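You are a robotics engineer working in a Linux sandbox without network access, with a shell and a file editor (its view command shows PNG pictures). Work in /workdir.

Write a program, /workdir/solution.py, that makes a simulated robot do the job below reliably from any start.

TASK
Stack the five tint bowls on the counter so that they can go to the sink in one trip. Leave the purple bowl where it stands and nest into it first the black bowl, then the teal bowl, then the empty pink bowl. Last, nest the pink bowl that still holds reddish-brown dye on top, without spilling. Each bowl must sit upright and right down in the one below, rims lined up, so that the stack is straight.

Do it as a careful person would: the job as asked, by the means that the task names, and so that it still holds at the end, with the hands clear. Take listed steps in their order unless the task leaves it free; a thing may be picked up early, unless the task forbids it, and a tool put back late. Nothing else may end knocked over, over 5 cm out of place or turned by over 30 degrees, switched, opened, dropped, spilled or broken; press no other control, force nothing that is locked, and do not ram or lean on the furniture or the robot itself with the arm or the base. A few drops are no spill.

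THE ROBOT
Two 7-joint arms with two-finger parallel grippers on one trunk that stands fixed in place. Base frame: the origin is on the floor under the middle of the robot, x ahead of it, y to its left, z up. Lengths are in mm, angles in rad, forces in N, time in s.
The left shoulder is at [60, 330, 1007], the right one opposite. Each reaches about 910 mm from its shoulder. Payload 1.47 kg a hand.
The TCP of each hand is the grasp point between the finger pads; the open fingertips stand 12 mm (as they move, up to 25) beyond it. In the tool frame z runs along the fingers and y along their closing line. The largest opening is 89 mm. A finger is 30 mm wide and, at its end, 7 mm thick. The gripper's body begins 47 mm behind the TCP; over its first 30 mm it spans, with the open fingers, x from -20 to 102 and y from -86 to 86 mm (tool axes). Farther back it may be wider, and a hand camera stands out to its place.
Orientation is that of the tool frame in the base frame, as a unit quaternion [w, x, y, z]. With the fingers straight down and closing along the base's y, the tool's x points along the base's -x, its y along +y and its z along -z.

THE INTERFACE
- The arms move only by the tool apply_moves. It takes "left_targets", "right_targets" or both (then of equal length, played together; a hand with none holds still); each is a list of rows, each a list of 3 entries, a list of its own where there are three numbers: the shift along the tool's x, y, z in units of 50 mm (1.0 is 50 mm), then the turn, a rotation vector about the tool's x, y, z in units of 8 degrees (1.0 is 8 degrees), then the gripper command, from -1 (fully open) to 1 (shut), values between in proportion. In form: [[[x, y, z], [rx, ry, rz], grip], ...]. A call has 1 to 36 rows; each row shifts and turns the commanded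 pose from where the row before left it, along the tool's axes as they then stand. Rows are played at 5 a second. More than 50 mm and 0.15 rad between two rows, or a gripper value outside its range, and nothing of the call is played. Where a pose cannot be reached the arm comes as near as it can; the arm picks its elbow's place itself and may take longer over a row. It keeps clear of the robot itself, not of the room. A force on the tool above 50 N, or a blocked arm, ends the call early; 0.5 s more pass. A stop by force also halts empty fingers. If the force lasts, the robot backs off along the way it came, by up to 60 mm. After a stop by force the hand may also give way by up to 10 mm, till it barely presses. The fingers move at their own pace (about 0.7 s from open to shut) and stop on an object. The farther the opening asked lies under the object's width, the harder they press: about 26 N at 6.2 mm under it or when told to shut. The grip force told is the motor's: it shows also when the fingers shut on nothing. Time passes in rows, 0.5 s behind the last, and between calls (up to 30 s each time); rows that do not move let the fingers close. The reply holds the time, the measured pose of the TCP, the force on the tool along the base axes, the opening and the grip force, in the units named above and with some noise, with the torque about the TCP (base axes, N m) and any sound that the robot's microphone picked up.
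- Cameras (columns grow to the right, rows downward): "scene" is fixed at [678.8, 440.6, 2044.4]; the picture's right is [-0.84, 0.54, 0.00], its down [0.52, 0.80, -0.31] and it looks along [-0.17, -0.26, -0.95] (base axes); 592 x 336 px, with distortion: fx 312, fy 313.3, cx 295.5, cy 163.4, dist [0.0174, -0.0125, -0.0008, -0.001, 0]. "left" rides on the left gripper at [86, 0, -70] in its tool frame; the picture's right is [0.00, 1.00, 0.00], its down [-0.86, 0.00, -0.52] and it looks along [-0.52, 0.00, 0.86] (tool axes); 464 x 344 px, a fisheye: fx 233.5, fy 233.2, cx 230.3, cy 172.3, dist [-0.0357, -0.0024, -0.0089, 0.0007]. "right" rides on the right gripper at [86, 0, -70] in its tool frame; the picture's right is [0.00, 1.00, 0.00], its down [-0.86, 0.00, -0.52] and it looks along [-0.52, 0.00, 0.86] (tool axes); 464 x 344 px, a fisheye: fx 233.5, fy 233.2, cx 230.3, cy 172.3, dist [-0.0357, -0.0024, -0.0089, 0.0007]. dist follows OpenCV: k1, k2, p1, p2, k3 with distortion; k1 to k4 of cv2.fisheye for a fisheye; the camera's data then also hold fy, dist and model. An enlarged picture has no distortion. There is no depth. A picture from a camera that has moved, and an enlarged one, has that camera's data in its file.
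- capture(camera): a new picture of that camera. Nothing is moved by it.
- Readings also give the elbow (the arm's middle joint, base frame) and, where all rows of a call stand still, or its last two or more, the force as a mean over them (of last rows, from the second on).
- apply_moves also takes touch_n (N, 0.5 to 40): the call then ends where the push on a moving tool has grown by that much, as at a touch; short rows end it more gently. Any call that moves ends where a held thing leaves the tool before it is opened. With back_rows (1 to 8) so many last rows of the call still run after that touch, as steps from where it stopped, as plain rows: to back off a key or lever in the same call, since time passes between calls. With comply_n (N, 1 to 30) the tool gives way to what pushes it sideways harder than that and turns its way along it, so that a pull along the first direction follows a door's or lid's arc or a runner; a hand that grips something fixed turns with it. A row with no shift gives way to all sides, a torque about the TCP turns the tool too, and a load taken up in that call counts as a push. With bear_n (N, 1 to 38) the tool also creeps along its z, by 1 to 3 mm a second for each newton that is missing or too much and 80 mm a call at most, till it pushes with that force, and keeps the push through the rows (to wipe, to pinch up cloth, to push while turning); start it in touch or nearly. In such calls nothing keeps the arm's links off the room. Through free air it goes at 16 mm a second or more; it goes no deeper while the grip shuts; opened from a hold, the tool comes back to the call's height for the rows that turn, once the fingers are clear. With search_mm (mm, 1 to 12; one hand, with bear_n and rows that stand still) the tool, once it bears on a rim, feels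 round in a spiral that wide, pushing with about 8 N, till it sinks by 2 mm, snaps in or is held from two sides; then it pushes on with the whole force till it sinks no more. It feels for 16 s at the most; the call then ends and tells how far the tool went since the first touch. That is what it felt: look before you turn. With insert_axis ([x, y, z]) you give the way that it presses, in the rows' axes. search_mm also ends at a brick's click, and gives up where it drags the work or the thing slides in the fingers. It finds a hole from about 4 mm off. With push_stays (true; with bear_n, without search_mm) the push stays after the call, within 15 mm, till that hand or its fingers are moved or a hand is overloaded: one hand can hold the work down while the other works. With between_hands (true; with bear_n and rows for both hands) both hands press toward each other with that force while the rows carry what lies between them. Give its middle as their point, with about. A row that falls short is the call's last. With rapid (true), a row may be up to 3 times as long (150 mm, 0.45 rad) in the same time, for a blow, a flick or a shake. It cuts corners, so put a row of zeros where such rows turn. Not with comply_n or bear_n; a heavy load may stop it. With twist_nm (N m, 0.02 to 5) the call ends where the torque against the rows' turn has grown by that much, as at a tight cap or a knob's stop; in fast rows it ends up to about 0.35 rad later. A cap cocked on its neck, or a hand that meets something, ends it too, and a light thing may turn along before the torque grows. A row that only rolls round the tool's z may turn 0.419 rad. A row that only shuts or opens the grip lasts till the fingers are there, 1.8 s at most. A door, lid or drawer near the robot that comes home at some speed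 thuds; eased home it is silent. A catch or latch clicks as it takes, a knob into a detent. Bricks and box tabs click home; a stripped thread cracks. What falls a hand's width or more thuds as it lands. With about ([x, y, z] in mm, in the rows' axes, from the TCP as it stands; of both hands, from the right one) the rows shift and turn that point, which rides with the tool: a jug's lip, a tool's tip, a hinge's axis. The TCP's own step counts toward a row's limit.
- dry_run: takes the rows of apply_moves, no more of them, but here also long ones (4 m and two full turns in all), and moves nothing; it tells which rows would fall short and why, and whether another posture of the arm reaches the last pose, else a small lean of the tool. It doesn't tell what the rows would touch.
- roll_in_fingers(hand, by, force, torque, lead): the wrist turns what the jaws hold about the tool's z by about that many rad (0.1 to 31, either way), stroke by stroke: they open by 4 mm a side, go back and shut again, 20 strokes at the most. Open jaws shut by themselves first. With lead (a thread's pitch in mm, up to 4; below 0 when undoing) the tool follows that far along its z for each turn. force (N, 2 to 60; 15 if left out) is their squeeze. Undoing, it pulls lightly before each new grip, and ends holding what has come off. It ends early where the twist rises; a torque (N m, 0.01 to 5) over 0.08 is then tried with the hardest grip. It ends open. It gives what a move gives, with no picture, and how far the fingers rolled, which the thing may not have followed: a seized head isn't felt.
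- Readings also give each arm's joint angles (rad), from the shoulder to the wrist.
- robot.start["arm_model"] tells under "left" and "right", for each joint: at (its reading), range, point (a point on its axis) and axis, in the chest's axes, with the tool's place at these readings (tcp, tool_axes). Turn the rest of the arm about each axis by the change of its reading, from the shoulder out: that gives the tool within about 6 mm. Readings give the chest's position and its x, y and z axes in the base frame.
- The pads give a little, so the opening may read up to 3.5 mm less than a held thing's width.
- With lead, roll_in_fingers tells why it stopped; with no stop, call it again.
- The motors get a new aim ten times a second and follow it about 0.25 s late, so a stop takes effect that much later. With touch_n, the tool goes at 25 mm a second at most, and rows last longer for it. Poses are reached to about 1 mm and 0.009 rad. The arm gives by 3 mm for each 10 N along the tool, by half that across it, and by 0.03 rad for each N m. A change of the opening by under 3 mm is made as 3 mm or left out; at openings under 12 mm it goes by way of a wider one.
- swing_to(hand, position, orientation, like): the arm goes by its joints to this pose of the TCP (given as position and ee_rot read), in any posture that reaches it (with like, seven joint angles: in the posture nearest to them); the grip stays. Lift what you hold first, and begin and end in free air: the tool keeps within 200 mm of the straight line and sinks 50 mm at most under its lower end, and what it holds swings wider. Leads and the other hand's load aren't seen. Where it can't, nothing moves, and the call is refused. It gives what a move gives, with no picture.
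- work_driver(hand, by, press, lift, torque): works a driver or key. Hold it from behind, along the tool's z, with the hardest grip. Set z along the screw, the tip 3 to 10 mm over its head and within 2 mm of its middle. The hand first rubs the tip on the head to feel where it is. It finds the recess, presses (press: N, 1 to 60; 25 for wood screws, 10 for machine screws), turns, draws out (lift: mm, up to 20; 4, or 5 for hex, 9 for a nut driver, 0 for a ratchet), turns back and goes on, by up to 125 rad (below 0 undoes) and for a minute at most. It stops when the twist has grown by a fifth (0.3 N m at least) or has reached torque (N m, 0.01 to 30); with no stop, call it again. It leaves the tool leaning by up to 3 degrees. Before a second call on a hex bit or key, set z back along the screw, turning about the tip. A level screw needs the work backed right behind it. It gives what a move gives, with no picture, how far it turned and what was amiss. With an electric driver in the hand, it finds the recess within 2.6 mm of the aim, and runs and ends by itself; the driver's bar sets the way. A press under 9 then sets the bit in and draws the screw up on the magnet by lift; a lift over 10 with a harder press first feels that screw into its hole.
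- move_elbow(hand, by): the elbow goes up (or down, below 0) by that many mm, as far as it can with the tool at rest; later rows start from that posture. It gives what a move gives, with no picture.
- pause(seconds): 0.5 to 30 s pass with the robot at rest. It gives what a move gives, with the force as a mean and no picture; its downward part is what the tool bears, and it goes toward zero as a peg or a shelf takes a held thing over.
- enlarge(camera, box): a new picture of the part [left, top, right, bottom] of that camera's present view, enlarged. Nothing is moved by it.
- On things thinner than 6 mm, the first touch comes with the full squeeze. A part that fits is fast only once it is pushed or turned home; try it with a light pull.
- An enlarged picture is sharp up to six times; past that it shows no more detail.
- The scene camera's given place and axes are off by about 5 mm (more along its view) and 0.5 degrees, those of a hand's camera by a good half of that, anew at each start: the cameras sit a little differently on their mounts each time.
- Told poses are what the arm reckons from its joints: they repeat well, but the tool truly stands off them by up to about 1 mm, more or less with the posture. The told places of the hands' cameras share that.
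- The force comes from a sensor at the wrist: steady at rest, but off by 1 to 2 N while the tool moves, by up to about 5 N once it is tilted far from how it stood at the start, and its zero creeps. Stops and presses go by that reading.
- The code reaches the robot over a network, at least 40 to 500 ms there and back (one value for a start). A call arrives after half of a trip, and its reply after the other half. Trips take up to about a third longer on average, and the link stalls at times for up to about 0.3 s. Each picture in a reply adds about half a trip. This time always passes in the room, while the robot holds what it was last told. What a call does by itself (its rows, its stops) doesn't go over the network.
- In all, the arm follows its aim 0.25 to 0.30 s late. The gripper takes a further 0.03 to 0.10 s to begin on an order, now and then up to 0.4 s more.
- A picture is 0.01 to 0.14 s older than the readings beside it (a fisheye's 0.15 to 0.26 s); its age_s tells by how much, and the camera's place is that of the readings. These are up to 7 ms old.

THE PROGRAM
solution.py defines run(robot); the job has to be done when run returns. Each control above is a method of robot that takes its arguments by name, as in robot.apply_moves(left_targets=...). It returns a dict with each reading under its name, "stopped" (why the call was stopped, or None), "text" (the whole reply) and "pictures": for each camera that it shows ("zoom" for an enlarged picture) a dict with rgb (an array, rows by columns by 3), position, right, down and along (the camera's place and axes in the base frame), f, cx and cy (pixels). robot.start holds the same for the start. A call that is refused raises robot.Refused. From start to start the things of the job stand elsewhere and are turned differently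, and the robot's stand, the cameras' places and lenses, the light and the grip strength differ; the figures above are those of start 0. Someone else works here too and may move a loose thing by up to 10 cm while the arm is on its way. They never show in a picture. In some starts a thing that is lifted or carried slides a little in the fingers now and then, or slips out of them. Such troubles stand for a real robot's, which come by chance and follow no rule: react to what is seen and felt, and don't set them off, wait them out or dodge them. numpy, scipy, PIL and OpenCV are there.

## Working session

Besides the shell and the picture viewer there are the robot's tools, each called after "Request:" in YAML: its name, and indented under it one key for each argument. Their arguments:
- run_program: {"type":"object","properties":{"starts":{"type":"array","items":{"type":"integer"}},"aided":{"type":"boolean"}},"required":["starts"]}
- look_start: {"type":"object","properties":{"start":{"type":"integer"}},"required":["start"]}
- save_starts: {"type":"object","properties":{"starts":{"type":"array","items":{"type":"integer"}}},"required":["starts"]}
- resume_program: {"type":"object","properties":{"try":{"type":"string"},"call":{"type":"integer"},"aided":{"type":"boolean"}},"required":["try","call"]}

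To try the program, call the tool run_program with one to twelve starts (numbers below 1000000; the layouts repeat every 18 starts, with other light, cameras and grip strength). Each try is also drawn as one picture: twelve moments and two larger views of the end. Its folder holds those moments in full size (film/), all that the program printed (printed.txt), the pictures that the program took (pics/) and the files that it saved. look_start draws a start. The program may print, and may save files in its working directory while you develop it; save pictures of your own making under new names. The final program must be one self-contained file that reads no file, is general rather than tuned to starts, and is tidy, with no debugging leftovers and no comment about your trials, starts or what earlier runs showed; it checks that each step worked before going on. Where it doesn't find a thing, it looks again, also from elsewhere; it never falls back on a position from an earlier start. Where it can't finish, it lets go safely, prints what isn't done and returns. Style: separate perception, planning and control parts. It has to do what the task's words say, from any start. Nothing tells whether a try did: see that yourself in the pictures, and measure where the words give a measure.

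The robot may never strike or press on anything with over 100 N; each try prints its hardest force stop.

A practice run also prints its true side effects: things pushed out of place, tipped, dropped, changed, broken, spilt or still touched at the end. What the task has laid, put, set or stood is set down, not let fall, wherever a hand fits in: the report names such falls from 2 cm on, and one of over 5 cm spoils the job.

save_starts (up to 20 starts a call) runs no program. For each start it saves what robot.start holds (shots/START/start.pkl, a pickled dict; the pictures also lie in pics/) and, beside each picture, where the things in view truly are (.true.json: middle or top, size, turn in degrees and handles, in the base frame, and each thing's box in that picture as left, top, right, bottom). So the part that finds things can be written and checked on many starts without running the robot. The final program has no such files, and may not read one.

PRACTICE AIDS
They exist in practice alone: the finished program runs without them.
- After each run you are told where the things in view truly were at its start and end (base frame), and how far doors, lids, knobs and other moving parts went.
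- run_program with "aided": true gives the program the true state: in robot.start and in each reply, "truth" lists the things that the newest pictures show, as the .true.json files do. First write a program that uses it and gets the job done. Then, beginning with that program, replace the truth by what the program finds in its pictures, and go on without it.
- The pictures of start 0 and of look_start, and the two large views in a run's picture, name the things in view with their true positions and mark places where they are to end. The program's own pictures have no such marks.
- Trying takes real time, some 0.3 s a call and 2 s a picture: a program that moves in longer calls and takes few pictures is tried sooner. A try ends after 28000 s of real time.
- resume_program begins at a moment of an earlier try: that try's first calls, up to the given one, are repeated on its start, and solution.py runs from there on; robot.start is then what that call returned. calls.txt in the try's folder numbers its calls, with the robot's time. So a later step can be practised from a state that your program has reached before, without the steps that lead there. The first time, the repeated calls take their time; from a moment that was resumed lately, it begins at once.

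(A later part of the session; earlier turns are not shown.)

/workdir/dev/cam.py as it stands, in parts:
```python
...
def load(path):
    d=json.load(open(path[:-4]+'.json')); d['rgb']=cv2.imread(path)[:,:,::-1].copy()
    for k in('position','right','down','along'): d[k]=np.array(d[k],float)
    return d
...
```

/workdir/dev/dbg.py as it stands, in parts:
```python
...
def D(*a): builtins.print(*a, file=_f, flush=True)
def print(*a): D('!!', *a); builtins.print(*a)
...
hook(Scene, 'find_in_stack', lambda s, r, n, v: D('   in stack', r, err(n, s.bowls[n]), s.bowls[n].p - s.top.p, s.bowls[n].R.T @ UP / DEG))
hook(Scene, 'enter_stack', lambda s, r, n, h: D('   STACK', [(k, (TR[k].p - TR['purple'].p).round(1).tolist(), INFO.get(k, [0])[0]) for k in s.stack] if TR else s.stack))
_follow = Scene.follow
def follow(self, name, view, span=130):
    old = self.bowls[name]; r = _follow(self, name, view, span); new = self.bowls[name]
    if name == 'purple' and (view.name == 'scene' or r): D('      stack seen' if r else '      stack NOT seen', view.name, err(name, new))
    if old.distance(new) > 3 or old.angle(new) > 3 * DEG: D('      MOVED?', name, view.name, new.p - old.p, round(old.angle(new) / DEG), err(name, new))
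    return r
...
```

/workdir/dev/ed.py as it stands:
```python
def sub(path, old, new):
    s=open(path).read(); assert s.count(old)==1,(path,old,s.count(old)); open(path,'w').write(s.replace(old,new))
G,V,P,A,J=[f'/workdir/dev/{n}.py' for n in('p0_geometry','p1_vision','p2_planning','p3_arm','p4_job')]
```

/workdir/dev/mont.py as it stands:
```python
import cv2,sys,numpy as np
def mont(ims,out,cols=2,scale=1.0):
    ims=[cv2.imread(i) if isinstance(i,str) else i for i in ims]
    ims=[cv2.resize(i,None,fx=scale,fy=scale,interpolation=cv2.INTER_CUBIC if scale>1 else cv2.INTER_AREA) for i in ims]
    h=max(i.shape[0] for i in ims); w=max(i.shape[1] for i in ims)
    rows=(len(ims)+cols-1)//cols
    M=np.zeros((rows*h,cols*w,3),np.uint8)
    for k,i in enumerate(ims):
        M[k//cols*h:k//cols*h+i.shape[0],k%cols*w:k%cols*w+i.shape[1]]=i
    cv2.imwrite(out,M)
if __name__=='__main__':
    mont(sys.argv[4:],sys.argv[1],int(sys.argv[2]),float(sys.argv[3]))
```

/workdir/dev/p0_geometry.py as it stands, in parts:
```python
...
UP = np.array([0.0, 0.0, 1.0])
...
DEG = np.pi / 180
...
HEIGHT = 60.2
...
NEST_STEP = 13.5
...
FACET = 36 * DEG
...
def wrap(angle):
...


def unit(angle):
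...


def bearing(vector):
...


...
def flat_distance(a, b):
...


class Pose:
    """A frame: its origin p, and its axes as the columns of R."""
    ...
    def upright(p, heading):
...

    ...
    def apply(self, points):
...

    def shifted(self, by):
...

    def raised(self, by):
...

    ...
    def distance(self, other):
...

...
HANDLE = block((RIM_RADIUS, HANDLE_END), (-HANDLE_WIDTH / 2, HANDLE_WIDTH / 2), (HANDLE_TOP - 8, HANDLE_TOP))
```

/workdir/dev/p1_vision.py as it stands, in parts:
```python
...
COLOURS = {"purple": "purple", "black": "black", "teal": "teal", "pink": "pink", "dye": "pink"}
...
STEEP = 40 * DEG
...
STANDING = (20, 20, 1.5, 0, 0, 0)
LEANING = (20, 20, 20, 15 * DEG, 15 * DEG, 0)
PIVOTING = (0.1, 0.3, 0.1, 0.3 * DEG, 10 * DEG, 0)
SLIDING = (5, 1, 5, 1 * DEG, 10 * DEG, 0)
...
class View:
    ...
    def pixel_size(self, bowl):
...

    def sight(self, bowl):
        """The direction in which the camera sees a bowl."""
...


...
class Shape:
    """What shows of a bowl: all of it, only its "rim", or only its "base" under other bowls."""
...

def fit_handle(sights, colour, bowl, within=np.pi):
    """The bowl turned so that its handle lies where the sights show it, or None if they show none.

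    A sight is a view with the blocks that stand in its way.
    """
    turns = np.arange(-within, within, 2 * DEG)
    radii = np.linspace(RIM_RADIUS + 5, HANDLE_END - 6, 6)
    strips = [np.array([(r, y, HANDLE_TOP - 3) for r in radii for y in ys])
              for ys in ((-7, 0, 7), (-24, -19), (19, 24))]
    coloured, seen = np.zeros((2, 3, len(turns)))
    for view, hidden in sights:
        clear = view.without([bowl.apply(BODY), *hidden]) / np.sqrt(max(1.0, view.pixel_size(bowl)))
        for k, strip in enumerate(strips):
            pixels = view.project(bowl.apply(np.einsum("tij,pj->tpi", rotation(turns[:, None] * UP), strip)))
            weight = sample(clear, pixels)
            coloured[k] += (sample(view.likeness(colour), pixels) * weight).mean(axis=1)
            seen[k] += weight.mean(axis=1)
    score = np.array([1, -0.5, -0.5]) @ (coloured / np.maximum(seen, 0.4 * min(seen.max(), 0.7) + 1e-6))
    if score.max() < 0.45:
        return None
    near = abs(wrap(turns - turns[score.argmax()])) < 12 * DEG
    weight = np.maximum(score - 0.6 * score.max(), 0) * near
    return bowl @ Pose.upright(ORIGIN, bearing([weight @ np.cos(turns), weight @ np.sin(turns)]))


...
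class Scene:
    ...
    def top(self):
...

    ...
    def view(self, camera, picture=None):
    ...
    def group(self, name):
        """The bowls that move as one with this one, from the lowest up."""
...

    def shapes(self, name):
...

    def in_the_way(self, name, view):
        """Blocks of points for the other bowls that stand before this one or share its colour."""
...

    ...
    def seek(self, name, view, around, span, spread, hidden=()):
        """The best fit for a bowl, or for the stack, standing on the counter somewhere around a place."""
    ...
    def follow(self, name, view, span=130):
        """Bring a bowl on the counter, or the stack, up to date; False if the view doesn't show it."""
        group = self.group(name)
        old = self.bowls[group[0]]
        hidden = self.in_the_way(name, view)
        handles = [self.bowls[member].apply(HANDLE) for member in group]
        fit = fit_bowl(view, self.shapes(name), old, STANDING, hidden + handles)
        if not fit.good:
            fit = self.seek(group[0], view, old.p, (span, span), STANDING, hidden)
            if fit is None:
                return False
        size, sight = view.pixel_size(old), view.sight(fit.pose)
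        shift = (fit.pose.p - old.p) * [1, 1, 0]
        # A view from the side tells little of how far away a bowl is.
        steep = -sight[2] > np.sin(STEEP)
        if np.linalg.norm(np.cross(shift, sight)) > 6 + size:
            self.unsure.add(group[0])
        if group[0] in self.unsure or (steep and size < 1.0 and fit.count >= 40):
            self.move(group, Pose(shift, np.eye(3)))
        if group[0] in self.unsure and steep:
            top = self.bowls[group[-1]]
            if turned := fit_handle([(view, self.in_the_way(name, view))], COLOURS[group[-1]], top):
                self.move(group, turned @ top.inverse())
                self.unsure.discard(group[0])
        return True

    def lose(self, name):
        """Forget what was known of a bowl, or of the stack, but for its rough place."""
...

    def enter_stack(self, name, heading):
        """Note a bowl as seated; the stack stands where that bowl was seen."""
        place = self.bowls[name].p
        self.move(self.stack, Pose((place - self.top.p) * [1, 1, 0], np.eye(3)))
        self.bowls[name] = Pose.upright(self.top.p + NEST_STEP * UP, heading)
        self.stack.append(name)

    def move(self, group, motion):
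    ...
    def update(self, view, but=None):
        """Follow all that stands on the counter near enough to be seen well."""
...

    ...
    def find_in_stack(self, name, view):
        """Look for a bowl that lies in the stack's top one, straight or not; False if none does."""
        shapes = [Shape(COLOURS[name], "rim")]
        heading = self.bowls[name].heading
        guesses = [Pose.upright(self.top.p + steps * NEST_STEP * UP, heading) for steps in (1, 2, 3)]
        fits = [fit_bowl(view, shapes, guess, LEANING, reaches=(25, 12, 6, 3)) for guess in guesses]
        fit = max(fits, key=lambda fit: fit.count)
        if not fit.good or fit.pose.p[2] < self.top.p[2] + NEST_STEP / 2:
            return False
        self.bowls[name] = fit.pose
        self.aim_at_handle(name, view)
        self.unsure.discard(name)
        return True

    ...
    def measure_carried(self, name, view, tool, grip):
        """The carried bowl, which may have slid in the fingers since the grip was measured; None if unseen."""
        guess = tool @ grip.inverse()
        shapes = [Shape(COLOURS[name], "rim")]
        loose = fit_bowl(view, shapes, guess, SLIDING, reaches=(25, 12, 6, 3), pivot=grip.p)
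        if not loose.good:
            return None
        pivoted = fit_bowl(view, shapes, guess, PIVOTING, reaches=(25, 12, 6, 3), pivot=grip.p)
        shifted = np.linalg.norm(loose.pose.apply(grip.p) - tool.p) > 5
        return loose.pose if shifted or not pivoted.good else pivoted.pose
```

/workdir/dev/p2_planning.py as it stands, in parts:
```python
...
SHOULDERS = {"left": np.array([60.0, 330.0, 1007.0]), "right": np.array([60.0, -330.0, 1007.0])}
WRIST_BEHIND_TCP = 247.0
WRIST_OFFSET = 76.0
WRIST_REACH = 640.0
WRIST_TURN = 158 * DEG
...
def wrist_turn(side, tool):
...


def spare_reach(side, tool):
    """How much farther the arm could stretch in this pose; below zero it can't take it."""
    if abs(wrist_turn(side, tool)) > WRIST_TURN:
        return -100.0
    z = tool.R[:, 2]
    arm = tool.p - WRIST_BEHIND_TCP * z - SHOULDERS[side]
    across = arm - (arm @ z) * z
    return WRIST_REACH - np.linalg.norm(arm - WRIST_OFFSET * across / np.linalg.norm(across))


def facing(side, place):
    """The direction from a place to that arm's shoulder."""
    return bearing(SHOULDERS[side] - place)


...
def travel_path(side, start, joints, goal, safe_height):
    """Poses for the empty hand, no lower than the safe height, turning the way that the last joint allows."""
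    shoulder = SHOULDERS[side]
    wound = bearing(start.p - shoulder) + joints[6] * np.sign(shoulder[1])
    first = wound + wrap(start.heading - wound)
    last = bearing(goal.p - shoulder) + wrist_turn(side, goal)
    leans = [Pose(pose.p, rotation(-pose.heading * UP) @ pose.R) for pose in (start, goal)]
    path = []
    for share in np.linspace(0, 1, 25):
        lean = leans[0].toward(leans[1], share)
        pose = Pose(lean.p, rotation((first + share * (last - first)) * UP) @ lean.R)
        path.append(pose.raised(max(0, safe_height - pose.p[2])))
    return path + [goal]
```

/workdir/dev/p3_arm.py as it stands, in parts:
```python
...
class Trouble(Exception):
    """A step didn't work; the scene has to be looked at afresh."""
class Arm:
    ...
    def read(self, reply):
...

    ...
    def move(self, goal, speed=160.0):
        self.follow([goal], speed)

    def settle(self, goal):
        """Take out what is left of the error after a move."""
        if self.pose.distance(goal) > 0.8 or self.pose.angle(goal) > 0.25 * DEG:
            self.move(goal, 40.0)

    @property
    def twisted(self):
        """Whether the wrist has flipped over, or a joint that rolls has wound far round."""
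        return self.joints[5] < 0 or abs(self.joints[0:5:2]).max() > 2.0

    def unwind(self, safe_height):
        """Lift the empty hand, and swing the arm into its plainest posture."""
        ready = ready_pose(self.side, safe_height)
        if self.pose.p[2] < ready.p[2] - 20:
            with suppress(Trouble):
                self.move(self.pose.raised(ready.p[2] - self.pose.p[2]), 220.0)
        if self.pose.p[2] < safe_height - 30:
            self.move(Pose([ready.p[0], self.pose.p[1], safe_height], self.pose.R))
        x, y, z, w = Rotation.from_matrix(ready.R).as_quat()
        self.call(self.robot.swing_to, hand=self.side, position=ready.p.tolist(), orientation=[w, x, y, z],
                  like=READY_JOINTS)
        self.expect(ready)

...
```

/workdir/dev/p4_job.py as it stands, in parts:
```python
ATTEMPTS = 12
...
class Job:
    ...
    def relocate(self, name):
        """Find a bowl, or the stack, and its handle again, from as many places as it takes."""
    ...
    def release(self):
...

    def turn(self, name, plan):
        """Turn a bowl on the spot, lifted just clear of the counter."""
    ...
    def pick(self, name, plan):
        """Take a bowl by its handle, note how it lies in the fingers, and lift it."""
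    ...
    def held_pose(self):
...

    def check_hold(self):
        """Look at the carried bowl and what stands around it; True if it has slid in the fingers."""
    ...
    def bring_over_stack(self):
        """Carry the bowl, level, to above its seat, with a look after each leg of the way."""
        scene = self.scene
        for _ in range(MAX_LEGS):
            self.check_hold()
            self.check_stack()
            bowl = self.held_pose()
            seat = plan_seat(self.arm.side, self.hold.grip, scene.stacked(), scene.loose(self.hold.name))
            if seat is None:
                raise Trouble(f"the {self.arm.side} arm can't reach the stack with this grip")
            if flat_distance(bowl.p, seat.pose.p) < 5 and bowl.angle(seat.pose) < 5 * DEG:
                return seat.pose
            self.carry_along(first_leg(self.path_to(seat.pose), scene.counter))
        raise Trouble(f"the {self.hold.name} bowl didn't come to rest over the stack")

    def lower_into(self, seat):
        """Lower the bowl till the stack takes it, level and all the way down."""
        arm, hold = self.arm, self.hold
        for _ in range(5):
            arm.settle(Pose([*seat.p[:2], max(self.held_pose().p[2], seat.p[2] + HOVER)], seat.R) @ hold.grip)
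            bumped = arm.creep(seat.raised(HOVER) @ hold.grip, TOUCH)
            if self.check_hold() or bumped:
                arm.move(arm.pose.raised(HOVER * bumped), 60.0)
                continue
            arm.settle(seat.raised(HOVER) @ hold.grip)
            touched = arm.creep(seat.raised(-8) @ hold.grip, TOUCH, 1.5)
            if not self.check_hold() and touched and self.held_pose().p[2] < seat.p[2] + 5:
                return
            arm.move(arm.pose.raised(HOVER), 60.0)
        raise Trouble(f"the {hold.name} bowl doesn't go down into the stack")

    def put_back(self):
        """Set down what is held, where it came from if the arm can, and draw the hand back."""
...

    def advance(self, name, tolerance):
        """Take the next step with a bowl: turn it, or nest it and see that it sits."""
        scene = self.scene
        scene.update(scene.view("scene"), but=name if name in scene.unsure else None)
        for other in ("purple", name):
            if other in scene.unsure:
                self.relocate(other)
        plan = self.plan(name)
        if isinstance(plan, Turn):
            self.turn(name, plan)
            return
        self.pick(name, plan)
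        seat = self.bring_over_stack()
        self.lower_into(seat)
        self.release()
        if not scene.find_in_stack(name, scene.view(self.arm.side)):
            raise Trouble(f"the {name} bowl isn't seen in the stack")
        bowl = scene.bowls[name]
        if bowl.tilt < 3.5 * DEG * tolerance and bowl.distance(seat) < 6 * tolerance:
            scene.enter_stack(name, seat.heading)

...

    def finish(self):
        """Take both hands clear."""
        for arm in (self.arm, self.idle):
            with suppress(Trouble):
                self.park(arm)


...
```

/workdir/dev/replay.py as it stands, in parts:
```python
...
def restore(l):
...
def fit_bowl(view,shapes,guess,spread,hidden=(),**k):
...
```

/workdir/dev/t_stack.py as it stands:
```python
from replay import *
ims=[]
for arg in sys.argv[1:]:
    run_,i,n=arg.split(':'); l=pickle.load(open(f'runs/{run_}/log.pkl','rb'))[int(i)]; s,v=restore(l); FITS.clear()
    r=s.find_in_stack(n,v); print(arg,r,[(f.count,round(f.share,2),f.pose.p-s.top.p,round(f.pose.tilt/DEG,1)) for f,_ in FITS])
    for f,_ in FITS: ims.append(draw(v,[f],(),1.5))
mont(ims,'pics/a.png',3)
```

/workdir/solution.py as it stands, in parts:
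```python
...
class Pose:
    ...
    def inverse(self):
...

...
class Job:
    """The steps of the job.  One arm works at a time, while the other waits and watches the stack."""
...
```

```bash
cd /workdir && grep -v "      q " runs/015_start21/dbg.txt | awk '/== pink/{c++} c>=1' | head -120 | grep -v "pic \|stack seen" | cut -c1-170; echo ------; grep -v "      q " runs/015_start25/dbg.txt | grep -B8 -A12 "Trying" | cut -c1-170;  echo ------; grep -v "      q " runs/015_start23/dbg.txt | awk '/== dye/{c++} c>=1' | head -30 | cut -c1-250
```

```text
== pink left Pick 0 45
      SWING left [ 0.   0.2 -0.   1.3  0.   1.7  0. ] 217.1
   approach pink err [-0.3 -0.4 -0.8] 0.6 tilt 0.0/0
   gap 24.1
   hold  pink err [ 0.5  0.2 -1.8] 0.7 tilt 0.2/0 lean 44.9 z -6.0
   hold SLID pink err [-2.4 -0.4 -1.3] -0.8 tilt 2.7/2 lean 47.4 z -26.5
   hold  pink err [-0.4 -0.3 -1.1] -1.3 tilt 0.3/1 lean 47.4 z 45.7
   hold  pink err [-1.1  0.2 -1. ] -0.9 tilt 0.1/1 lean 47.4 z 74.8
   hold  pink err [-1.   0.4 -1. ] -1.1 tilt 0.2/1 lean 47.4 z 87.8
   hold  pink err [-0.9  0.3 -1. ] -0.7 tilt 0.2/1 lean 47.4 z 87.8
   hold  pink err [-0.7  1.1 -0.6] -1.6 tilt 0.1/1 lean 47.4 z 88.2
   over teal err [-1.8  1.3 -1.8] -0.2 tilt 0.0/1 rel -108
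   hold  pink err [-0.5  0.6 -1.5] -1.0 tilt 0.2/1 lean 47.4 z 23.3
      stop: stopped in row 10 (left hand): the force on the tool changed [ 641.9   51.4 1021.4] [ 1.3 -0.5 -0.7] 24.1
   hold SLID pink err [-0.6 -0.5 -0.9] -0.9 tilt 1.7/3 lean 46.0 z 14.9
   hold  pink err [-1.   0.3 -0.9] -1.0 tilt 0.2/1 lean 46.0 z 22.9
      stop: stopped in row 10 (left hand): the force on the tool changed [ 643.4   51.6 1021.2] [ 1.2 -0.3  0.4] 24.1
   hold SLID pink err [-0.5 -1.3 -1.2] -0.5 tilt 1.1/3 lean 45.1 z 13.6
   hold  pink err [-0.4 -0.4 -1.6] -1.0 tilt 0.3/2 lean 45.1 z 23.2
      stop: stopped in row 11 (left hand): the force on the tool changed [ 642.7   51.7 1019.5] [ 1.2 -0.8 -0.7] 24.1
   hold SLID pink err [ 0.9 -2.7 -1.3] -0.5 tilt 2.5/4 lean 42.4 z 14.5
   hold  pink err [-0.6 -0.6 -1.9] -0.5 tilt 0.0/2 lean 42.4 z 23.9
      stop: stopped in row 11 (left hand): the force on the tool changed [ 642.1   51.7 1018.4] [ 1.5 -0.6 -0.6] 24.1
   hold SLID pink err [-0.7 -1.1 -0.5] 0.2 tilt 4.7/5 lean 37.8 z 14.3
   hold  pink err [-1.9  0.9 -1.6] -0.3 tilt 0.3/1 lean 37.8 z 24.2
      stop: stopped in row 10 (left hand): the force on the tool changed [ 646.9   48.7 1023.6] [ 1.  -0.5  0.3] 24.1
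   hold SLID pink err [-0.8 -0.4 -1.2] -0.1 tilt 1.2/2 lean 36.6 z 13.6
!! Trying again: the pink bowl doesn't go down into the stack.
      stop: stopped in row 6 (left hand): the force on the tool changed  [602.9 359.3 983.8] [ 0.1  0.1 -1.7] 24.1
== pink left Pick 0 45
      SWING left [ 0.   0.2 -0.   1.3  0.   1.7 -0. ] 334.8
   approach pink err [ 0.4 -0.5 -0.8] 0.1 tilt 0.0/0
   gap 24.1
   hold  pink err [-0.1  0.  -1.4] 0.9 tilt 0.1/0 lean 45.1 z -6.6
   hold SLID pink err [-1.5 -0.8 -3.5] 0.3 tilt 3.1/4 lean 48.1 z -9.7
   hold  pink err [ 0.5 -0.2 -2.7] 0.6 tilt 0.2/0 lean 48.1 z 66.1
   hold  pink err [-0.2  0.  -2.7] -0.0 tilt 0.2/1 lean 48.1 z 88.1
   hold  pink err [ 0.  -0.6 -2.1] 0.7 tilt 0.2/0 lean 48.1 z 88.7
   hold  pink err [-0.  -0.2 -2.8] 0.6 tilt 0.2/1 lean 48.1 z 89.0
   over teal err [-2.8  0.3 -1.8] -0.2 tilt 0.0/3 rel -108
   hold  pink err [ 0.2 -0.  -1.8] 0.7 tilt 0.3/0 lean 48.1 z 24.0
      stop: stopped in row 9 (left hand): the force on the tool changed  [ 642.8   53.8 1006.9] [ 1.3 -0.6 -0.3] 24.1
   hold  pink err [ 0.2 -0.8 -2.1] -0.2 tilt 0.4/0 lean 48.1 z 14.7
   in stack True pink err [ 0.  -0.8 -1.1] 0.6 tilt 3.8/3 [-0.2 -1.  13.7] [-3.8  0.5 57.2]
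      stack NOT seen scene purple err [-1.4  1.6 -0.8] -0.2 tilt 0.0/?
== pink left Pick 0 45
      SWING left [ 0.   0.2 -0.   1.3  0.   1.7 -0. ] 390.9
   in stack True pink err [ 0.1 -0.6 -1.1] 0.6 tilt 3.5/3 [-0.1 -0.8 13.7] [-3.5  0.1 57.2]
   approach pink err [ 0.1 -0.6 -1.1] 0.6 tilt 3.5/3
   gap 24.1
   hold  pink err [-0.4 -1.3 -0.1] -0.5 tilt 3.5/4 lean 44.7 z 36.7
   over teal err [ 1.5 -0.9 -5.8] -1.2 tilt 0.0/7 rel -109
   hold  pink err [-1.3 -0.2 -1.5] -0.4 tilt 0.2/0 lean 44.7 z 24.3
      stop: stopped in row 10 (left hand): the force on the tool changed [ 642.9   54.2 1004.3] [ 1.5 -0.4  0.3] 24.1
   hold  pink err [-1.7 -0.4 -1.8] -0.1 tilt 0.5/1 lean 44.7 z 14.0
   in stack True pink err [-0.9 -1.1 -2.1] 0.4 tilt 1.5/1 [ 0.9 -1.3 13.7] [-1.4  0.5 57.3]
   STACK [('purple', [0.0, 0.0, 0.0], 0), ('black', [-0.6, 0.4, 14.0], 1), ('teal', [-0.7, 0.3, 27.0], 2), ('pink', [-0.6, 0.4, 42.0], 1)]
== dye right Turn -150 20
      SWING right [ 0.   0.2 -0.   1.3  0.   1.7  0. ] 425.9
------
    pink err [ 0.9 -4.1 -1. ] -1.0 tilt 0.0/0
    dye err [ 1.3  1.7 -1. ] 1.4 tilt 0.0/0
      pic 9 scene t=71.2
      stack seen scene purple err [-0.5 -2.5 -1. ] 0.7 tilt 0.0/?
== black left Turn 150 20
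      SWING left [ 0.   0.2 -0.   1.3  0.   1.7  0. ] 79.5
      pic 10 left t=91.2
      stack seen left purple err [-0.5 -2.5 -1. ] 0.7 tilt 0.0/?
!! Trying again: the black bowl isn't as it was seen before.
      pic 11 scene t=95.8
      stack seen scene purple err [-0.5 -2.5 -1. ] 0.7 tilt 0.0/?
      pic 12 left t=106.8
      stack seen left purple err [-0.5 -2.5 -1. ] 0.7 tilt 0.0/?
   in stack False black err [-0.1 -2.4 -1. ] -0.5 tilt 0.0/0 [-59.1 180.1   0. ] [ 0.   0.  57.3]
== black left Turn 150 20
      SWING left [-0.   0.2  0.   1.3 -0.   1.7  0. ] 111.7
      pic 13 left t=123.4
      stack seen left purple err [-0.5 -2.5 -1. ] 0.7 tilt 0.0/?
   approach black err [-0.3 -2.  -1. ] -0.7 tilt 0.0/0
   gap 7.7
      pic 14 left t=147.4
------
== dye right Turn -150 20
      SWING right [-0.1  0.2  0.1  1.3 -0.   1.7  0. ] 320.2
      SHORT right [-0.4  0.9 -0.   0.4  0.4  1.9 -0.2] ['right hand out of reach, approached as far as the arm can: row 7 (row 7: the arm is stretched; short by 8.0 mm and 0.017 rad)']
      SHORT right [-0.4  0.9 -0.   0.4  0.4  1.9 -0.2] ['right hand out of reach, approached as far as the arm can: row 1 (row 1: the arm is stretched; short by 5.0 mm and 0.0 rad)']
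      SWING right [-0.   0.2  0.   1.3 -0.   1.7  0. ] 326.6
      SHORT right [-0.4  0.9  0.   0.4  0.3  1.9 -0.2] ['right hand out of reach, approached as far as the arm can: row 7 (row 7: the arm is stretched; short by 7.0 mm and 0.017 rad)']
!! Trying again: the right arm fell short of its aim.
      SHORT right [-0.4  0.9  0.   0.4  0.3  1.9 -0.2] ['right hand out of reach, approached as far as the arm can: row 2 (row 2: the arm is stretched; short by 9.0 mm and 0.0 rad)']
      pic 72 scene t=332.7
      stack seen scene purple err [ 0.2 -1.4 -0.9] 0.2 tilt 0.0/?
      pic 73 right t=336.3
== dye right Turn -150 20
      SWING right [-0.   0.2  0.   1.3  0.   1.7  0. ] 340.2
      SHORT right [-0.4  0.9 -0.   0.3  0.3  2.  -0.2] ['right hand out of reach, approached as far as the arm can: row 7 (row 7: the arm is stretched; short by 9.0 mm and 0.017 rad)']
      SHORT right [-0.4  0.9 -0.   0.4  0.3  1.9 -0.2] ['right hand out of reach, approached as far as the arm can: row 1 (row 1: the arm is stretched; short by 13.0 mm and 0.0 rad)']
      SWING right [ 0.   0.2 -0.   1.3  0.   1.7 -0. ] 345.0
      SHORT right [-0.3  0.9 -0.   0.4  0.4  1.9 -0.2] ['right hand out of reach, approached as far as the arm can: row 7 (row 7: the arm is stretched; short by 9.0 mm and 0.017 rad)']
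!! Trying again: the right arm fell short of its aim.
      SHORT right [-0.4  0.9  0.   0.4  0.3  1.9 -0.2] ['right hand out of reach, approached as far as the arm can: row 2 (row 2: the arm is stretched; short by 9.0 mm and 0.0 rad)']
      pic 74 scene t=349.9
      stack seen scene purple err [ 0.2 -1.4 -0.9] 0.2 tilt 0.0/?
      pic 75 right t=353.5
== dye right Turn -150 20
      SWING right [-0.   0.2  0.   1.3 -0.   1.7  0. ] 357.4
      SHORT right [-0.4  0.9  0.   0.3  0.3  2.  -0.2] ['right hand out of reach, approached as far as the arm can: row 7 (row 7: the arm is stretched; short by 7.0 mm and 0.017 rad)']
      SHORT right [-0.4  0.9  0.   0.4  0.3  1.9 -0.2] ['right hand out of reach, approached as far as the arm can: row 1 (row 1: the arm is stretched; short by 7.0 mm and 0.0 rad)']
      SWING right [-0.   0.2  0.   1.3 -0.   1.7  0. ] 362.7
      SHORT right [-0.4  0.9  0.   0.4  0.3  1.9 -0.2] ['right hand out of reach, approached as far as the arm can: row 7 (row 7: the arm is stretched; short by 8.0 mm and 0.017 rad)']
!! Trying again: the right arm fell short of its aim.
      SHORT right [-0.4  0.9  0.   0.4  0.3  1.9 -0.2] ['right hand out of reach, approached as far as the arm can: row 2 (row 2: the arm is stretched; short by 9.0 mm and 0.0 rad)']
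```

```bash
cd /workdir && python3 dev/replay.py 015_start25:10:black 015_start25:13:black 015_start23:$(grep -B3 "MOVED? teal left" runs/015_start23/dbg.txt | grep pic | tail -1 | awk '{print $2}'):teal 015_start33:$(grep -B3 "MOVED? purple right" runs/015_start33/dbg.txt | grep pic | tail -1 | awk '{print $2}'):purple; grep -n -m3 -A3 "out of reach" runs/015_start23/calls.txt | cut -c1-300 | head
```

```text
015_start25:10:black False [0. 0. 0.] [(33, 0.5, array([-0.7,  0.5, -0.7])), (34, 0.47, array([-0.7,  0.7, -0.6]))]
015_start25:13:black True [0. 0. 0.] [(33, 0.51, array([-0.4, -0.3, -0.3]))]
015_start23:19:teal True [ 10.2 -16.6   0. ] [(23, 0.51, array([ 10.2, -16.6,  -1.5]))]
015_start33:31:purple True [10.   9.4  0. ] [(20, 0.67, array([10. ,  9.4, -2.4]))]
```

View /workdir/pics/a.png

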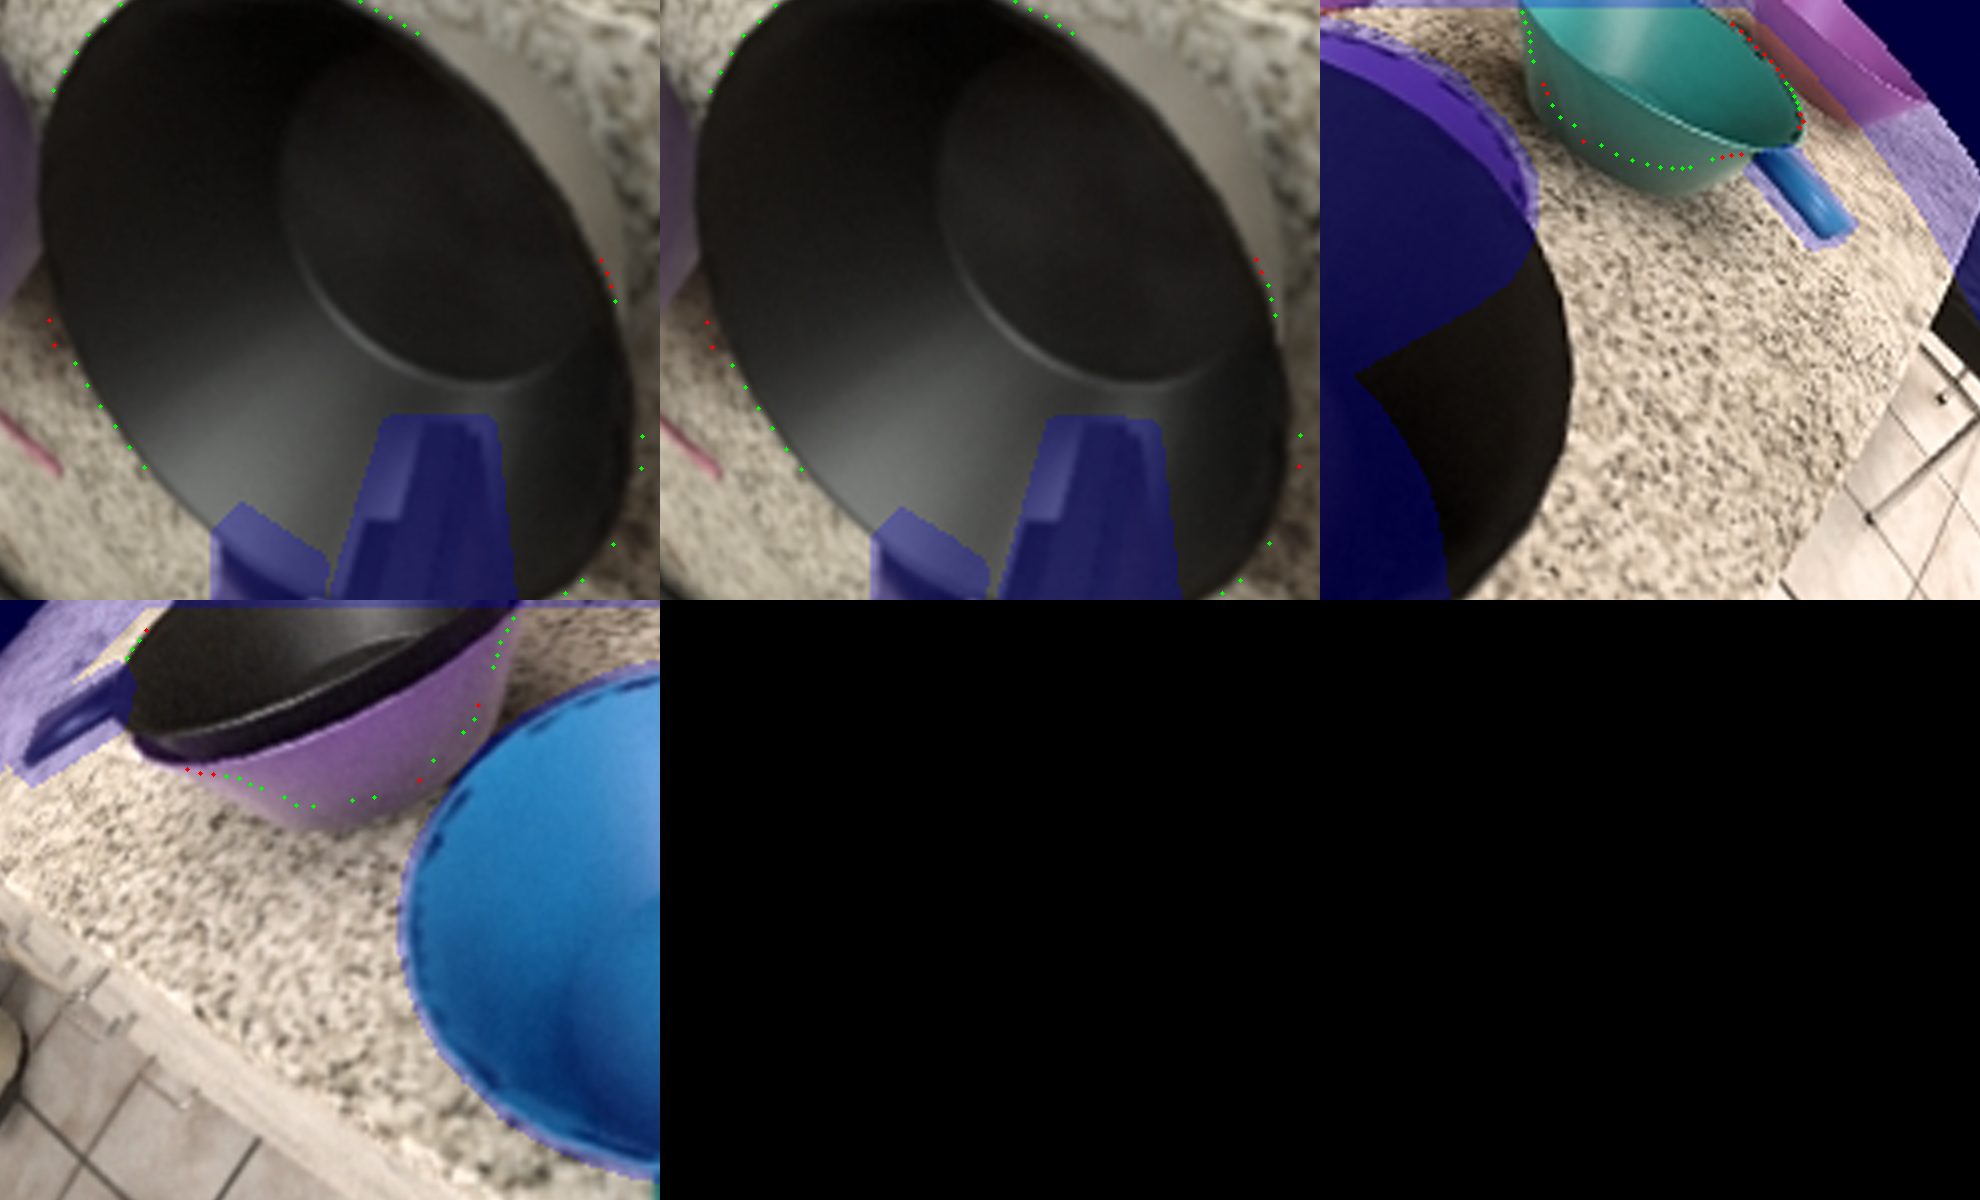

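```bash
cd /workdir && cat > dev/t_thresh.py <<'E'
from replay import *
rng=np.random.default_rng(0); T=[];F=[]
for d in sorted(glob.glob('runs/015_start*'))[int(sys.argv[1])::2]:
    L=pickle.load(open(d+'/log.pkl','rb'))
    for i,l in enumerate(L):
        if i<10 or i%2: continue
        s,v=restore(l)
        for n,b in s.bowls.items():
            if abs(b.p[2]-s.counter)>1 or (n in s.stack and n!='purple') or n not in l['true']: continue
            if np.linalg.norm(l['true'][n][0]-b.p)>5 or (v.name!='scene' and v.distance(b)>600): continue
            hid=s.in_the_way(n,v); g=s.group(n)
            f=_fit(v,s.shapes(n),b,STANDING,hid+[s.bowls[m].apply(HANDLE) for m in g])
            T.append((v.name=='scene',f.count,f.share,flat_distance(f.pose.p,b.p),np.linalg.norm(np.cross(f.pose.p-b.p,v.sight(b)))-v.pixel_size(b)))
            sh=unit(rng.uniform(0,7))*rng.uniform(20,100); b2=b.shifted(sh)
            f=_fit(v,s.shapes(n),b2,STANDING,hid+[s.bowls[m].shifted(sh).apply(HANDLE) for m in g])
            F.append((v.name=='scene',f.count,f.share,flat_distance(f.pose.p,b2.p),flat_distance(f.pose.p,b.p),np.linalg.norm(np.cross(f.pose.p-b2.p,v.sight(b)))-v.pixel_size(b)))
pickle.dump((T,F),open(f'/tmp/th{sys.argv[1]}.pkl','wb'))
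E
sed -i 's/^from replay import \*/from replay import *\nfrom replay import _fit/' dev/t_thresh.py
(python3 dev/t_thresh.py 0 & python3 dev/t_thresh.py 1; wait); python3 - <<'E'
import pickle,numpy as np
np.set_printoptions(precision=2,suppress=True)
a,b=[pickle.load(open(f'/tmp/th{i}.pkl','rb')) for i in (0,1)]
T=np.array(a[0]+b[0]);F=np.array(a[1]+b[1])
print(len(T),len(F))
for sh in (.3,.35,.4,.45,.5):
    t=(T[:,1]>=20)&(T[:,2]>sh)&(T[:,4]<6); f=(F[:,1]>=20)&(F[:,2]>sh)&(F[:,5]<6)
    print(sh,'confirmed',t.sum(),'false confirmations',f.sum())
print('true pos but shifted & good:\n',T[(T[:,1]>=20)&(T[:,2]>.5)&(T[:,4]>6)])
m=(F[:,1]>=20)&(F[:,2]>.5)&(F[:,4]>10); print('displaced, good but wrong',m.sum(),'convincing but wrong',(m&(F[:,1]>=26)&(F[:,2]>.6)).sum()); print(F[m&(F[:,1]>=26)&(F[:,2]>.6)])
E
```

```text
1102 1102
0.3 confirmed 528 false confirmations 0
0.35 confirmed 528 false confirmations 0
0.4 confirmed 528 false confirmations 0
0.45 confirmed 527 false confirmations 0
0.5 confirmed 519 false confirmations 0
true pos but shifted & good:
 []
displaced, good but wrong 5 convincing but wrong 2
[[ 0.   56.    0.88 52.84 10.85 41.78]
 [ 0.   30.    0.67 15.56 18.1  11.87]]
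```

```bash
cd /workdir/dev && python3 - <<'E'
from ed import *
# --- vision
sub(V,'''def fit_handle(sights''','''def best_fit(view, shapes, guesses, spread, pivot=HEIGHT * UP):
    """The best fit from these guesses.  Edges sought far off may belong to other things, so it also looks near."""
    fits = [fit_bowl(view, shapes, guess, spread, reaches=reaches, pivot=pivot)
            for guess in guesses for reaches in ((7, 4, 3), (25, 12, 6, 3))]
    return max(fits, key=lambda fit: fit.count)


def fit_handle(sights''')
sub(V,'''        shapes = [Shape(COLOURS[name], "rim")]
        heading = self.bowls[name].heading
        guesses = [Pose.upright(self.top.p + steps * NEST_STEP * UP, heading) for steps in (1, 2, 3)]
        fits = [fit_bowl(view, shapes, guess, LEANING, reaches=(25, 12, 6, 3)) for guess in guesses]
        fit = max(fits, key=lambda fit: fit.count)
''','''        heading = self.bowls[name].heading
        guesses = [Pose.upright(self.top.p + steps * NEST_STEP * UP, heading) for steps in (1, 2, 3)]
        fit = best_fit(view, [Shape(COLOURS[name], "rim")], guesses, LEANING)
''')
sub(V,'''        loose = fit_bowl(view, shapes, guess, SLIDING, reaches=(25, 12, 6, 3), pivot=grip.p)
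''','''        loose = best_fit(view, shapes, [guess], SLIDING, grip.p)
''')
sub(V,'''        pivoted = fit_bowl(view, shapes, guess, PIVOTING, reaches=(25, 12, 6, 3), pivot=grip.p)
''','''        pivoted = best_fit(view, shapes, [guess], PIVOTING, grip.p)
''')
sub(V,'''        fit = fit_bowl(view, self.shapes(name), old, STANDING, hidden + handles)
        if not fit.good:
            fit = self.seek(group[0], view, old.p, (span, span), STANDING, hidden)
            if fit is None:
                return False
        size, sight = view.pixel_size(old), view.sight(fit.pose)
        shift = (fit.pose.p - old.p) * [1, 1, 0]
        # A view from the side tells little of how far away a bowl is.
        steep = -sight[2] > np.sin(STEEP)
        if np.linalg.norm(np.cross(shift, sight)) > 6 + size:
            self.unsure.add(group[0])
        if group[0] in self.unsure or (steep and size < 1.0 and fit.count >= 40):
            self.move(group, Pose(shift, np.eye(3)))
''','''        size = view.pixel_size(old)

        def elsewhere(fit):
            return np.linalg.norm(np.cross(fit.pose.p - old.p, view.sight(fit.pose))) > 6 + size

        fit = fit_bowl(view, self.shapes(name), old, STANDING, hidden + handles)
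        if not (fit.convincing if elsewhere(fit) else fit.plausible):
            fit = self.seek(group[0], view, old.p, (span, span), STANDING, hidden)
            if fit is None:
                return False
        if elsewhere(fit):
            self.unsure.add(group[0])
        # A view from the side tells little of how far away a bowl is.
        steep = -view.sight(fit.pose)[2] > np.sin(STEEP)
        if group[0] in self.unsure or (steep and size < 1.0 and fit.count >= 40):
            self.move(group, Pose((fit.pose.p - old.p) * [1, 1, 0], np.eye(3)))
''')
sub(V,'''    @property
    def good(self):''','''    @property
    def plausible(self):
        """Good enough for the very place where the bowl was seen before."""
        return self.share > 0.35 and self.count >= 20

    @property
    def good(self):''')
sub(V,'''    def enter_stack(self, name, heading):
        """Note a bowl as seated; the stack stands where that bowl was seen."""
        place = self.bowls[name].p
        self.move(self.stack, Pose((place - self.top.p) * [1, 1, 0], np.eye(3)))
        self.bowls[name] = Pose.upright(self.top.p + NEST_STEP * UP, heading)
        self.stack.append(name)
''','''    def nearest_seat(self, bowl):
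        """The pose, right down in the stack's top bowl, that is most like this one."""
        facets = round(wrap(bowl.heading - self.top.heading) / FACET)
        return Pose.upright(self.top.p + NEST_STEP * UP, self.top.heading + facets * FACET)

    def sits(self, name, tolerance):
        bowl = self.bowls[name]
        seat = self.nearest_seat(bowl)
        return (bowl.tilt < 4 * DEG * tolerance and bowl.distance(seat) < 6 * tolerance
                and abs(wrap(bowl.heading - seat.heading)) < 8 * DEG * tolerance)

    def enter_stack(self, name):
        """Note a bowl as seated; the stack stands where that bowl was seen."""
        bowl = self.bowls[name]
        self.move(self.stack, Pose((bowl.p - self.top.p) * [1, 1, 0], np.eye(3)))
        self.bowls[name] = self.nearest_seat(bowl)
        self.stack.append(name)
''')
# --- planning
sub(P,'''def spare_reach(side, tool):
    """How much farther the arm could stretch in this pose; below zero it can't take it."""
    if abs(wrist_turn(side, tool)) > WRIST_TURN:
        return -100.0
    z = tool.R[:, 2]
    arm = tool.p - WRIST_BEHIND_TCP * z - SHOULDERS[side]
    across = arm - (arm @ z) * z
    return WRIST_REACH - np.linalg.norm(arm - WRIST_OFFSET * across / np.linalg.norm(across))


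def facing(side, place):
    """The direction from a place to that arm's shoulder."""
    return bearing(SHOULDERS[side] - place)
''','''def spare_stretch(side, tool):
    """How much farther the arm could stretch in this pose."""
    z = tool.R[:, 2]
    arm = tool.p - WRIST_BEHIND_TCP * z - SHOULDERS[side]
    across = arm - (arm @ z) * z
    return WRIST_REACH - np.linalg.norm(arm - WRIST_OFFSET * across / np.linalg.norm(across))


def spare_reach(side, tool):
    """The spare stretch; below zero wherever the arm can't take the pose."""
    return spare_stretch(side, tool) if abs(wrist_turn(side, tool)) < WRIST_TURN else -100.0


def facing(side, place):
    """The direction from a place to that arm's shoulder."""
    return bearing(SHOULDERS[side] - place)


def lifted(side, tool, height):
    """The tool at that height or above, drawn toward the shoulder if it would be out of reach there."""
    tool = tool.raised(max(0, height - tool.p[2]))
    return tool.shifted(1.3 * max(0, 10 - spare_stretch(side, tool)) * unit(facing(side, tool.p)))
''')
sub(P,'''        path.append(pose.raised(max(0, safe_height - pose.p[2])))
''','''        path.append(lifted(side, pose, safe_height))
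''')
sub(A,'''        if self.pose.p[2] < ready.p[2] - 20:
            with suppress(Trouble):
                self.move(self.pose.raised(ready.p[2] - self.pose.p[2]), 220.0)
''','''        if self.pose.p[2] < ready.p[2] - 20:
            with suppress(Trouble):
                heights = np.linspace(self.pose.p[2], ready.p[2], 6)[1:]
                self.follow([lifted(self.side, self.pose, height) for height in heights], 220.0)
''')
# --- job
sub(J,'''            if not self.check_hold() and touched and self.held_pose().p[2] < seat.p[2] + 5:
                return
''','''            self.check_hold()
            if touched and self.held_pose().p[2] < seat.p[2] + 5 and self.held_pose().tilt < 3 * DEG:
                return
''')
s=open(J).read(); a=s.index('    def advance('); b=s.index('    def finish(')
s=s[:a]+'''    def refresh(self, name):
        """Make sure of where the next bowl and the stack are."""
        scene = self.scene
        scene.update(scene.view("scene"), but=name if name in scene.unsure else None)
        for other in ("purple", name):
            if other in scene.unsure:
                self.relocate(other)

    def advance(self, name):
        """Take the next step with a bowl: turn it, or put it into the stack and see how it lies."""
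        plan = self.plan(name)
        if isinstance(plan, Turn):
            self.turn(name, plan)
            return
        self.pick(name, plan)
        self.lower_into(self.bring_over_stack())
        self.release()
        if not self.scene.find_in_stack(name, self.scene.view(self.arm.side)):
            raise Trouble(f"the {name} bowl isn't seen in the stack")

    def nest(self, name):
        for tolerance in np.linspace(1, 1.9, ATTEMPTS):
            try:
                self.refresh(name)
                if not self.scene.sits(name, tolerance):
                    self.advance(name)
            except Trouble as trouble:
                print(f"Trying again: {trouble}.")
                self.put_back()
                self.scene.lose(name)
            if self.scene.sits(name, tolerance):
                return self.scene.enter_stack(name)
        raise Trouble(f"the {name} bowl couldn't be nested")

'''+s[b:]
open(J,'w').write(s)
sub('/workdir/dev/dbg.py',"lambda s, r, n, h: D('   STACK'","lambda s, r, n: D('   STACK'")
E
cd /workdir; python3 dev/t_stack.py 015_start33:64:pink 015_start33:69:pink; python3 dev/replay.py 015_start25:10:black 015_start23:19:teal 015_start33:31:purple; cat dev/t_plan.py | head -50; cat dev/build.sh
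```

```text
015_start33:64:pink True [(44, 0.88, array([ 0.3,  1.1, 14. ]), 0.5), (36, 0.72, array([ 1.6, 26.3, 33.8]), 7.7), (35, 0.71, array([ 5.1, 13.8, 27.2]), 5.8), (36, 0.72, array([ 2. , 24.9, 33. ]), 7.1), (9, 0.18, array([-3. ,  8.2, 39.5]), 8.8), (35, 0.71, array([ 2.3, 23.6, 32.3]), 6.8)]
015_start33:69:pink True [(44, 0.9, array([ 0.2,  0.8, 13.9]), 1.0), (36, 0.71, array([ 2.3, 29.5, 35.1]), 8.4), (34, 0.71, array([ 5.3, 17. , 28.9]), 5.1), (36, 0.72, array([ 2.4, 28.5, 34.4]), 7.8), (35, 0.74, array([ 5.9, 13.8, 27.8]), 6.9), (36, 0.72, array([ 2.4, 28.8, 34.6]), 8.0)]
015_start25:10:black True [0. 0. 0.] [(33, 0.5, array([-0.7,  0.5, -0.7]))]
015_start23:19:teal False [0. 0. 0.] [(23, 0.51, array([ 10.2, -16.6,  -1.5])), (20, 0.45, array([ 10.1, -16.7,  -1.6]))]
015_start33:31:purple True [0. 0. 0.] [(20, 0.67, array([10. ,  9.4, -2.4]))]
import json,time,sys
sys.path.insert(0,'.')
from solution import *
def layout(s):
    b={}
    for t in json.load(open(f'shots/{s}/pics/000_scene.true.json'))['things']:
        if 'centre' in t and t['name'].endswith('tint bowl'):
            c=np.array(t['centre'])-18.5*unit(t['yaw']*DEG)-31*UP; n=t['name'].split()[0]
            if n=='pink' and c[1]<0: n='dye'
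            b[n]=Pose.upright(c,t['yaw']*DEG)
        if t['name']=='purple tint bowl' and 'top' in t: b['purple']=Pose.upright(np.array(t['top'])-4*UP,t['yaw']*DEG)
    return b
def plan_all(b):
    st=['purple']; out=[]
    for n,side in [('black','left'),('teal','right'),('pink','left'),('dye','right')]:
        o=f'{n} {b[n].heading/DEG:.0f}:'
        for i in range(5):
            S=[b[k] for k in st]; O=[v for k,v in b.items() if k not in st and k!=n]
            p=plan_pick(side,b[n],S,O)
            if p:
                seat=plan_seat(side,p.grip,S,O).pose; o+=f' pick{np.degrees(np.arccos(-p.grip.R[2,2])):.0f}>{seat.heading/DEG%360:.0f}'
                path=carry_path(b[n],seat,p.grip,S+O,905); m=min(spare_reach(side,q@p.grip) for q in path); o+=f'({m:.0f})'
                b[n]=seat; st.append(n); break
            p=plan_turn(side,b[n],S,O)
            if not p: o+=' NONE'; break
            o+=f' turn{p.angle/DEG:.0f}'; b[n]=Pose.upright(b[n].p,b[n].heading+p.angle)
        else: o+=' NONE'
        out.append(o)
    return ' | '.join(out)
if __name__=='__main__':
  for s in range(18):
    t0=time.time(); b=layout(s)
    sv=[round(min(spare_reach(side,p) for p in survey_poses(side,b[n].p+60*UP)+lookouts(side,905))) for n,side in(('black','left'),('teal','right'))]
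    print(s,plan_all(b),sv,round(time.time()-t0,1))
  for side in SHOULDERS:
    for p in survey_poses(side,np.array([750,SHOULDERS[side][1]*.6,965]))+lookouts(side,905): print(side,p.p.round(),round(wrist_turn(side,p)/DEG),p.apply(hand_points(88))[:,2].min().round())
#!/bin/sh
cd /workdir
cat dev/p0_geometry.py dev/p1_vision.py dev/p2_planning.py dev/p3_arm.py dev/p4_job.py > solution.py
for f in "$@"; do cat dev/$f.py >> solution.py; done
```

```bash
cd /workdir && cat > dev/fault.py <<'E'

# ---------------- fault injection (development only) ----------------
_done = set(); _rng = np.random.default_rng()
def once(k):
    if k in _done: return False
    _done.add(k); return True
def displace(scene, name, lo, hi, turn):
    b = scene.bowls[name]
    for _ in range(200):
        new = Pose.upright(b.p + unit(_rng.uniform(0, 7)) * _rng.uniform(lo, hi), b.heading + _rng.uniform(-turn, turn) * DEG)
        if all(flat_distance(new.p, o.p) > 150 for n, o in scene.bowls.items() if n not in scene.group(name)) and new.p[0] < 780: break
    D('FAULT', name, new.p - b.p, round(wrap(new.heading - b.heading) / DEG)); scene.move(scene.group(name), new @ b.inverse())
_plan = Job.plan
def plan(self, name):
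    if name in ('black', 'dye') and once(('target', name)): displace(self.scene, name, 25, 100, 30)
    return _plan(self, name)
Job.plan = plan
_ch = Job.check_hold
def check_hold(self):
    n = self.hold.name; b = self.held_pose()
    if n == 'teal' and once('stack low'): displace(self.scene, 'purple', 30, 90, 25)
    if n == 'pink' and b.p[2] > self.scene.top.p[2] + 60 and once('stack high'): displace(self.scene, 'purple', 20, 50, 10)
    return _ch(self)
Job.check_hold = check_hold
E
sh dev/build.sh dbg fault && python3 -c "import ast;ast.parse(open('solution.py').read())"
```

```text
(no output)
```

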